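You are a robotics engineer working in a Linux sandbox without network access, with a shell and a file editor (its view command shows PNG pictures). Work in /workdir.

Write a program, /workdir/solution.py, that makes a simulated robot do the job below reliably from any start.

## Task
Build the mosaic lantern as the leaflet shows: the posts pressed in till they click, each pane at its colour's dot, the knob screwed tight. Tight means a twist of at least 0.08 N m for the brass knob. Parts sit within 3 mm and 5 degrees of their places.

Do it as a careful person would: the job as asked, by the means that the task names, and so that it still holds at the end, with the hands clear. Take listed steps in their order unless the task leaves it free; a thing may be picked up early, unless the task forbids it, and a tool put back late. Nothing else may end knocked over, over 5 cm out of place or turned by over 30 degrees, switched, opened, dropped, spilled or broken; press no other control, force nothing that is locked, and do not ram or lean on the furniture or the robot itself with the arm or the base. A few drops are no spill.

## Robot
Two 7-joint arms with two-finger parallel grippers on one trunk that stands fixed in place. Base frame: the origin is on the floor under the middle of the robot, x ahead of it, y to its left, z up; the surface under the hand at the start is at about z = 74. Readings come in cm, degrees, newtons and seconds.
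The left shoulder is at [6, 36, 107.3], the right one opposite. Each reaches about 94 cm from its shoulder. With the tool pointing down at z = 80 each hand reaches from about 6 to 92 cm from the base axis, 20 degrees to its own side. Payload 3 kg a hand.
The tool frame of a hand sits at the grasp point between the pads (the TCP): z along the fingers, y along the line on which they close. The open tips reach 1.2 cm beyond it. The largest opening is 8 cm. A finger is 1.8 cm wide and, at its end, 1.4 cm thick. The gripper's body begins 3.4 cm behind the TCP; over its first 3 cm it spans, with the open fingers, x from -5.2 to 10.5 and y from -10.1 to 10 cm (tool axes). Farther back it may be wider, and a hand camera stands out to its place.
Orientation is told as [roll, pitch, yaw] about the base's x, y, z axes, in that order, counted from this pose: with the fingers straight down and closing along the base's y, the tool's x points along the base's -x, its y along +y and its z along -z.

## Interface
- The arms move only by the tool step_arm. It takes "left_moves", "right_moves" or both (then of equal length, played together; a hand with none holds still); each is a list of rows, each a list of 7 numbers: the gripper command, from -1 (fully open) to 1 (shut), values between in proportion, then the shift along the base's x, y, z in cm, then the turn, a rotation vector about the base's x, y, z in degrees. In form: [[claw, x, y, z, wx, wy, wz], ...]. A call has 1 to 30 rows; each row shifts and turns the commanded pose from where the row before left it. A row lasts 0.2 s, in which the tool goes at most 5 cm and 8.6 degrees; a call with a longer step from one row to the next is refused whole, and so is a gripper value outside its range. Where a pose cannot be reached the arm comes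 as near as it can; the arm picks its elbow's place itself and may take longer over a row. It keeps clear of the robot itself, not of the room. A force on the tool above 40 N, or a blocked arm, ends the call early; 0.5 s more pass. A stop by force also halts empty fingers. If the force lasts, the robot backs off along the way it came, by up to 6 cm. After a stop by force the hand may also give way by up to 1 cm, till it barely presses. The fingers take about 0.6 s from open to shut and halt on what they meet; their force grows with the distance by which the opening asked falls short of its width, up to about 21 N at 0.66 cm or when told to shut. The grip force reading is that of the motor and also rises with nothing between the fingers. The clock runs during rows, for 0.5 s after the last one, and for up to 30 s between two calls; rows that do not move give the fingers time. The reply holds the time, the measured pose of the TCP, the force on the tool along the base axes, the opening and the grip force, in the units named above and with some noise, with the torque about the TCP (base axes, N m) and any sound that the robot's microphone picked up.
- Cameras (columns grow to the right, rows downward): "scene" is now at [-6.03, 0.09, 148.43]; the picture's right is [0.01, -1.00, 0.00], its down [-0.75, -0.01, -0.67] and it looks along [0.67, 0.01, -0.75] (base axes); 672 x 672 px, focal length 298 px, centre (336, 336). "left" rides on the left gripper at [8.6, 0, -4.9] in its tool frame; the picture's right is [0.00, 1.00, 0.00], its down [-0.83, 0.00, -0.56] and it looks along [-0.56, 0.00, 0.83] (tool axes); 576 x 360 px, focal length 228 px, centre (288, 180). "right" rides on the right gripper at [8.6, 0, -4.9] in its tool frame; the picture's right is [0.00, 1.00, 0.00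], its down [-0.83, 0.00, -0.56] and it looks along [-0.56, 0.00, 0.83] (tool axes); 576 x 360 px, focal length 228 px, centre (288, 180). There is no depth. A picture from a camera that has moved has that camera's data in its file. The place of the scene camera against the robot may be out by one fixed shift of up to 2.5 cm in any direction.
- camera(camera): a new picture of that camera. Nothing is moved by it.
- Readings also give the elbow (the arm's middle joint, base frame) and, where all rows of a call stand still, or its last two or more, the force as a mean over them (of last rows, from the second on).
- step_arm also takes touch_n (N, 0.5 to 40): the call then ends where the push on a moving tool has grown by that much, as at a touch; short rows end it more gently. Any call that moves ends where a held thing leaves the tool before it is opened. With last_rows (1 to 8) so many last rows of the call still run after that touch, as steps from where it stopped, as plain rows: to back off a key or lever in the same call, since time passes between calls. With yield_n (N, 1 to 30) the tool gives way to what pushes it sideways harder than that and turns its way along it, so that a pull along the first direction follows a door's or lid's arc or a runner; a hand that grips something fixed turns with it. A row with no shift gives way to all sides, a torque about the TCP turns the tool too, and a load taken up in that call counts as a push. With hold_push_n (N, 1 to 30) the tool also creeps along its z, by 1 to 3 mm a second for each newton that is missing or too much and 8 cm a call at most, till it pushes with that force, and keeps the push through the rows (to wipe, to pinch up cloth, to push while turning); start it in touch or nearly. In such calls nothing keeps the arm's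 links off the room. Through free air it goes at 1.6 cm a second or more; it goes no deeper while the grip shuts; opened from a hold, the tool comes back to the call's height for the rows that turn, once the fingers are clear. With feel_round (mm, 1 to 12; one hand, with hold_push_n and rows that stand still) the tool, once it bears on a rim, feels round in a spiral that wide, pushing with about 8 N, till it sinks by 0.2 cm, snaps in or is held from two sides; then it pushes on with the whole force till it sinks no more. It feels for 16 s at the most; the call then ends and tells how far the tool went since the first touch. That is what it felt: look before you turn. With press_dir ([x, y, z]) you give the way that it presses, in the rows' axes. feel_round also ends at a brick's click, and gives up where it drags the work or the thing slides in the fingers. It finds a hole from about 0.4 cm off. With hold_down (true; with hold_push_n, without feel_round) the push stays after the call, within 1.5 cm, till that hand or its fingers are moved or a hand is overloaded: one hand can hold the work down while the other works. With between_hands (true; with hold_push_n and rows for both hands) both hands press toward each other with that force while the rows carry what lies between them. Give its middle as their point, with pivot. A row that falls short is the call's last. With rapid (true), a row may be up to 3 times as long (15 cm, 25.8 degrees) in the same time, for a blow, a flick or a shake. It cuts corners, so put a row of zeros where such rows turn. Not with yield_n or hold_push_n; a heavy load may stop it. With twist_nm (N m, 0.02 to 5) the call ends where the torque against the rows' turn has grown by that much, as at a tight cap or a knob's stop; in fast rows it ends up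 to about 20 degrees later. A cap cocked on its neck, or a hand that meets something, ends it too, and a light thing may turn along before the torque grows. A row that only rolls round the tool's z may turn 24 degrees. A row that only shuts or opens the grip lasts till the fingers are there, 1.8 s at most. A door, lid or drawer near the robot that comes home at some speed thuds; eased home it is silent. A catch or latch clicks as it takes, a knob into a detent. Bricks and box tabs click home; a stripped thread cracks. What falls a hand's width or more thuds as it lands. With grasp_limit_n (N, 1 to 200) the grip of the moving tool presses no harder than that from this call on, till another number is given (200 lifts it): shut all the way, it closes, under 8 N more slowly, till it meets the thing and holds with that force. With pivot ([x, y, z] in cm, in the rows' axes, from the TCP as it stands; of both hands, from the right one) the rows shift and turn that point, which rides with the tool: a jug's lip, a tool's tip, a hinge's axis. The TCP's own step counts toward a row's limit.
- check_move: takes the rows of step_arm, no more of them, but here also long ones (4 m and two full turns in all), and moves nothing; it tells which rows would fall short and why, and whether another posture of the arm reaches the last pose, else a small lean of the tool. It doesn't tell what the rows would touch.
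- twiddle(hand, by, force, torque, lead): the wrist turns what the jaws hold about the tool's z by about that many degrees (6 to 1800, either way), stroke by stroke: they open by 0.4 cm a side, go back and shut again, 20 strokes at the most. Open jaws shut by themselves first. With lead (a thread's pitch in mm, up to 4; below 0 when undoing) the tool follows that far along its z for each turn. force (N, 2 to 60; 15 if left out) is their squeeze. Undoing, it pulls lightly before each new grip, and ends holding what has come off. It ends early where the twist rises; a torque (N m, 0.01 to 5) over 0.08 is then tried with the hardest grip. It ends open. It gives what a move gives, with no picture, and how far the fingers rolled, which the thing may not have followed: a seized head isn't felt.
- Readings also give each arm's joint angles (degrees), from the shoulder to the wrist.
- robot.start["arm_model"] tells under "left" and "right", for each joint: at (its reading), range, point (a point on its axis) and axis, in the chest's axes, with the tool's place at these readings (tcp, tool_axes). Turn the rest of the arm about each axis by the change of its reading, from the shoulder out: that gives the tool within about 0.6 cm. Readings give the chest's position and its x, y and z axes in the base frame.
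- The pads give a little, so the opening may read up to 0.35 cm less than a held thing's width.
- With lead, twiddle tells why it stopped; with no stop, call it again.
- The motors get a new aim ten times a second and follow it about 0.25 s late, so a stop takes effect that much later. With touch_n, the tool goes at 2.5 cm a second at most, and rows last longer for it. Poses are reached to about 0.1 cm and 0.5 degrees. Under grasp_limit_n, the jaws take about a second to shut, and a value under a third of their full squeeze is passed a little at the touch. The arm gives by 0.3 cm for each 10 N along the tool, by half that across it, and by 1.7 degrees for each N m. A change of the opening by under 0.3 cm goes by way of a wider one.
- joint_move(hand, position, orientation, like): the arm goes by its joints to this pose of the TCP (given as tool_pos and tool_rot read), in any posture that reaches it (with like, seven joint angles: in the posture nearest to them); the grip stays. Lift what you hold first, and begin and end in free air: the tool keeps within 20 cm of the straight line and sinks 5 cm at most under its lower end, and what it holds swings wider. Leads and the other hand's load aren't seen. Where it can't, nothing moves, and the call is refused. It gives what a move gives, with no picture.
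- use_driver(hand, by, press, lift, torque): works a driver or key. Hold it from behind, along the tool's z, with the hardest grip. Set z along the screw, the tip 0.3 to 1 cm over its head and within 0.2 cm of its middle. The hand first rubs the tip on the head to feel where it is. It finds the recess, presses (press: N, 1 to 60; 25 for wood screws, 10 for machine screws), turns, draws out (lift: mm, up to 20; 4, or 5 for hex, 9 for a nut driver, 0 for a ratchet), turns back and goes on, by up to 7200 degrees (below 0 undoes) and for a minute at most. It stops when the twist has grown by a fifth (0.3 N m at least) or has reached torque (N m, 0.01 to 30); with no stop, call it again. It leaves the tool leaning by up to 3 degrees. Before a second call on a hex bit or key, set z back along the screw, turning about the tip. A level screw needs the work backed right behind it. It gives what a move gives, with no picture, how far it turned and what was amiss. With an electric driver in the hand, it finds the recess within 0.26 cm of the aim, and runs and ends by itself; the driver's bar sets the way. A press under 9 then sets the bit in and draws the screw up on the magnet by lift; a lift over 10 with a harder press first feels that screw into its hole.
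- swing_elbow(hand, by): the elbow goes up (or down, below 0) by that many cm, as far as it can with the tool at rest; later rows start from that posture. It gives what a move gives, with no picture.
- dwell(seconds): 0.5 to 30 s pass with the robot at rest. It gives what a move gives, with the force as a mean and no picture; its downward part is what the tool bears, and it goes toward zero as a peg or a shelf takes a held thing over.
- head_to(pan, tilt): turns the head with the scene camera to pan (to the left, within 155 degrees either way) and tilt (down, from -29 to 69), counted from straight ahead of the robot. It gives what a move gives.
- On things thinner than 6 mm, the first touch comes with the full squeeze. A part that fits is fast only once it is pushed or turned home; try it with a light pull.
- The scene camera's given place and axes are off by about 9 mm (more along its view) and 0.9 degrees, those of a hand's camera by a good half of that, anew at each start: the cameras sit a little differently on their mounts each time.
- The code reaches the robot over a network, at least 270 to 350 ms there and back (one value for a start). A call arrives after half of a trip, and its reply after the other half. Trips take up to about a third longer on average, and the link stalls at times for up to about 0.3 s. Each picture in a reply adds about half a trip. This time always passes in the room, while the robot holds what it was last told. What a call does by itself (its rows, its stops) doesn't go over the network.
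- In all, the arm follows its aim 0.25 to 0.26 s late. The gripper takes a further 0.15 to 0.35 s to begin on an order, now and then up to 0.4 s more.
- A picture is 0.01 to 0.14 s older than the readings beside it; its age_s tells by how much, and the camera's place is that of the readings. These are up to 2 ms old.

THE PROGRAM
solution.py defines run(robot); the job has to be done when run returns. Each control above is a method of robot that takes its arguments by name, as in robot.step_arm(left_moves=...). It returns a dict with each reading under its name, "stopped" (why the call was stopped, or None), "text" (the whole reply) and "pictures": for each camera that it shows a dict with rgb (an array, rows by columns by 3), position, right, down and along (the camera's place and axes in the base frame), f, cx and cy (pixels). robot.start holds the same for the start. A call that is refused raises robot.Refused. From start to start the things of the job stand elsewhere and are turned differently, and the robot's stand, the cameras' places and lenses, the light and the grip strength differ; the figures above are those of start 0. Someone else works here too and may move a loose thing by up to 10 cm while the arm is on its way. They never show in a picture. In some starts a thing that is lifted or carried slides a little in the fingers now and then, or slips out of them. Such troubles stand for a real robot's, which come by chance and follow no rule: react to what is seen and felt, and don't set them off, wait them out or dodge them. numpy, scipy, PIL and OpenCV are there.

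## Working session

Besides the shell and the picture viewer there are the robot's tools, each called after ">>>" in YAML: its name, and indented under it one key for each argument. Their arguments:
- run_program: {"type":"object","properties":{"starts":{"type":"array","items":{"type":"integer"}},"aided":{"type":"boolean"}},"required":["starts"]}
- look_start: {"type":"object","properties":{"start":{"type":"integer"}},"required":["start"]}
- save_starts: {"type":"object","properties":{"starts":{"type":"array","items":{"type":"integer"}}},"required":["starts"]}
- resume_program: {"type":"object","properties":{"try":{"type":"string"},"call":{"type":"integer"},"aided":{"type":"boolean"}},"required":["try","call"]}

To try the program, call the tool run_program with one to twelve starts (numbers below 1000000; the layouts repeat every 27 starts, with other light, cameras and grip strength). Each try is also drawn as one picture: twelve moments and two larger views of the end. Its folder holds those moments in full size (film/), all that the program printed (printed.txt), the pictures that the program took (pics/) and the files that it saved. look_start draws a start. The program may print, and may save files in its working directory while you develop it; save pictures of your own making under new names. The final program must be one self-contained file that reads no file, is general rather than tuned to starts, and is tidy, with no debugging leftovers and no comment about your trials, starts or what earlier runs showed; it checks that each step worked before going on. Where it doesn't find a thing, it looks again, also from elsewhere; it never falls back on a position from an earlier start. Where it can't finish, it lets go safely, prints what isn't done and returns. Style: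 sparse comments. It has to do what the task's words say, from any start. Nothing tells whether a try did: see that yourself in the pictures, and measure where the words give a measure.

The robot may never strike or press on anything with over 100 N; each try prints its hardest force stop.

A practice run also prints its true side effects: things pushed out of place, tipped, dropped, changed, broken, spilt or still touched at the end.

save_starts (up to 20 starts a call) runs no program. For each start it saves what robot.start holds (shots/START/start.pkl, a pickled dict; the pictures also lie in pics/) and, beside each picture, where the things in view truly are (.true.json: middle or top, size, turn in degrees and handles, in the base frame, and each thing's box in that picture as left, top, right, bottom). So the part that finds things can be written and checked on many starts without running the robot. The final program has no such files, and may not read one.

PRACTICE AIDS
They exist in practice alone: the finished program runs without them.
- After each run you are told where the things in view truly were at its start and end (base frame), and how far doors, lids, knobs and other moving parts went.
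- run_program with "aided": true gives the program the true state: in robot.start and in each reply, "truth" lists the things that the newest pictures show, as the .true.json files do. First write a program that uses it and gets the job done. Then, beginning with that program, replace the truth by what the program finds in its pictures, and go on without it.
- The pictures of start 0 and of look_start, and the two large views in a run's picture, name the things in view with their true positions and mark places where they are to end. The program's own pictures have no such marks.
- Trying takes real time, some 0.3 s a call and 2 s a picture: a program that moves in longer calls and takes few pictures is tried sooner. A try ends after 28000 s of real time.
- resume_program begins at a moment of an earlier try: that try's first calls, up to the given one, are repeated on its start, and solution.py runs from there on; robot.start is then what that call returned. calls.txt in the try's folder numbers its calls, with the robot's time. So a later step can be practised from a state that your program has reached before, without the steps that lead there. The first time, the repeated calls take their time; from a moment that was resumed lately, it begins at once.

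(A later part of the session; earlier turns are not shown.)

View /tmp/end95.png

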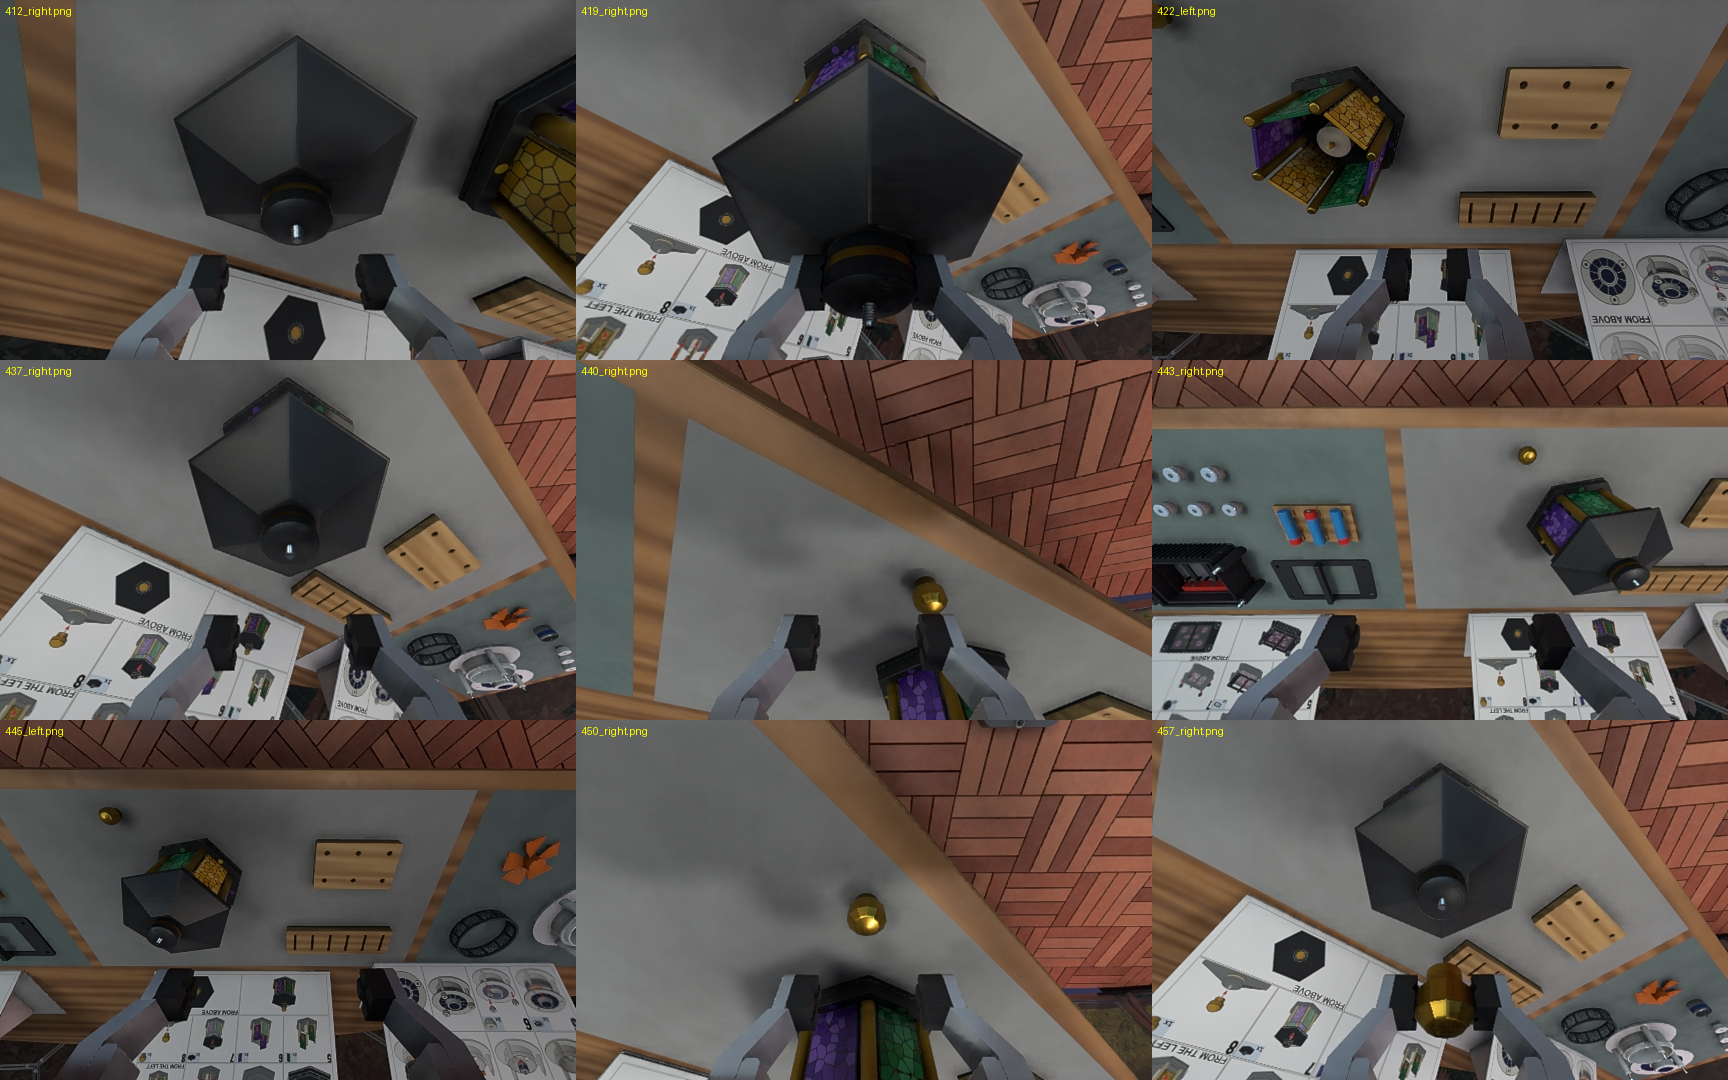

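View /workdir/runs/051_start95/film.png

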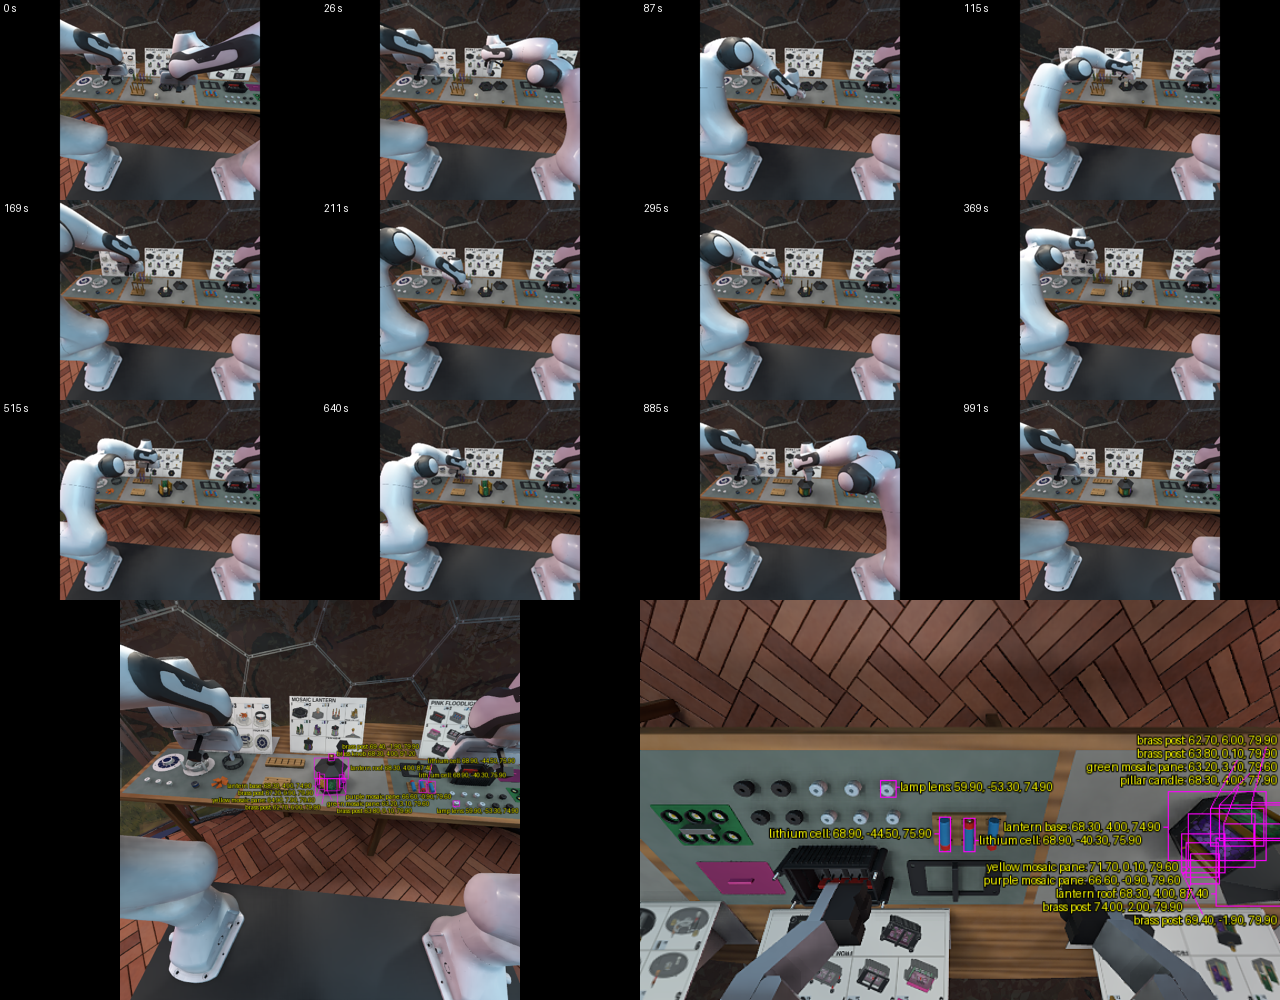

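```bash
cd /workdir && wc -l solution.py && python3 -m py_compile solution.py && echo compiled && ls -d */ | head -50 && for f in $(find . -path '*051*' -name 'solution.py' 2>/dev/null | head -3); do cmp solution.py $f && echo "same as $f"; done; grep -nE "open\(|pickle|truth|imwrite|np\.load|np\.save|\.save\(" solution.py | head
```

```text
1850 solution.py
compiled
__pycache__/
dev/
pics/
runs/
shots/
src/
start0/
same as ./runs/051_start90/solution.py
same as ./runs/051_start87/solution.py
same as ./runs/051_start94/solution.py
```

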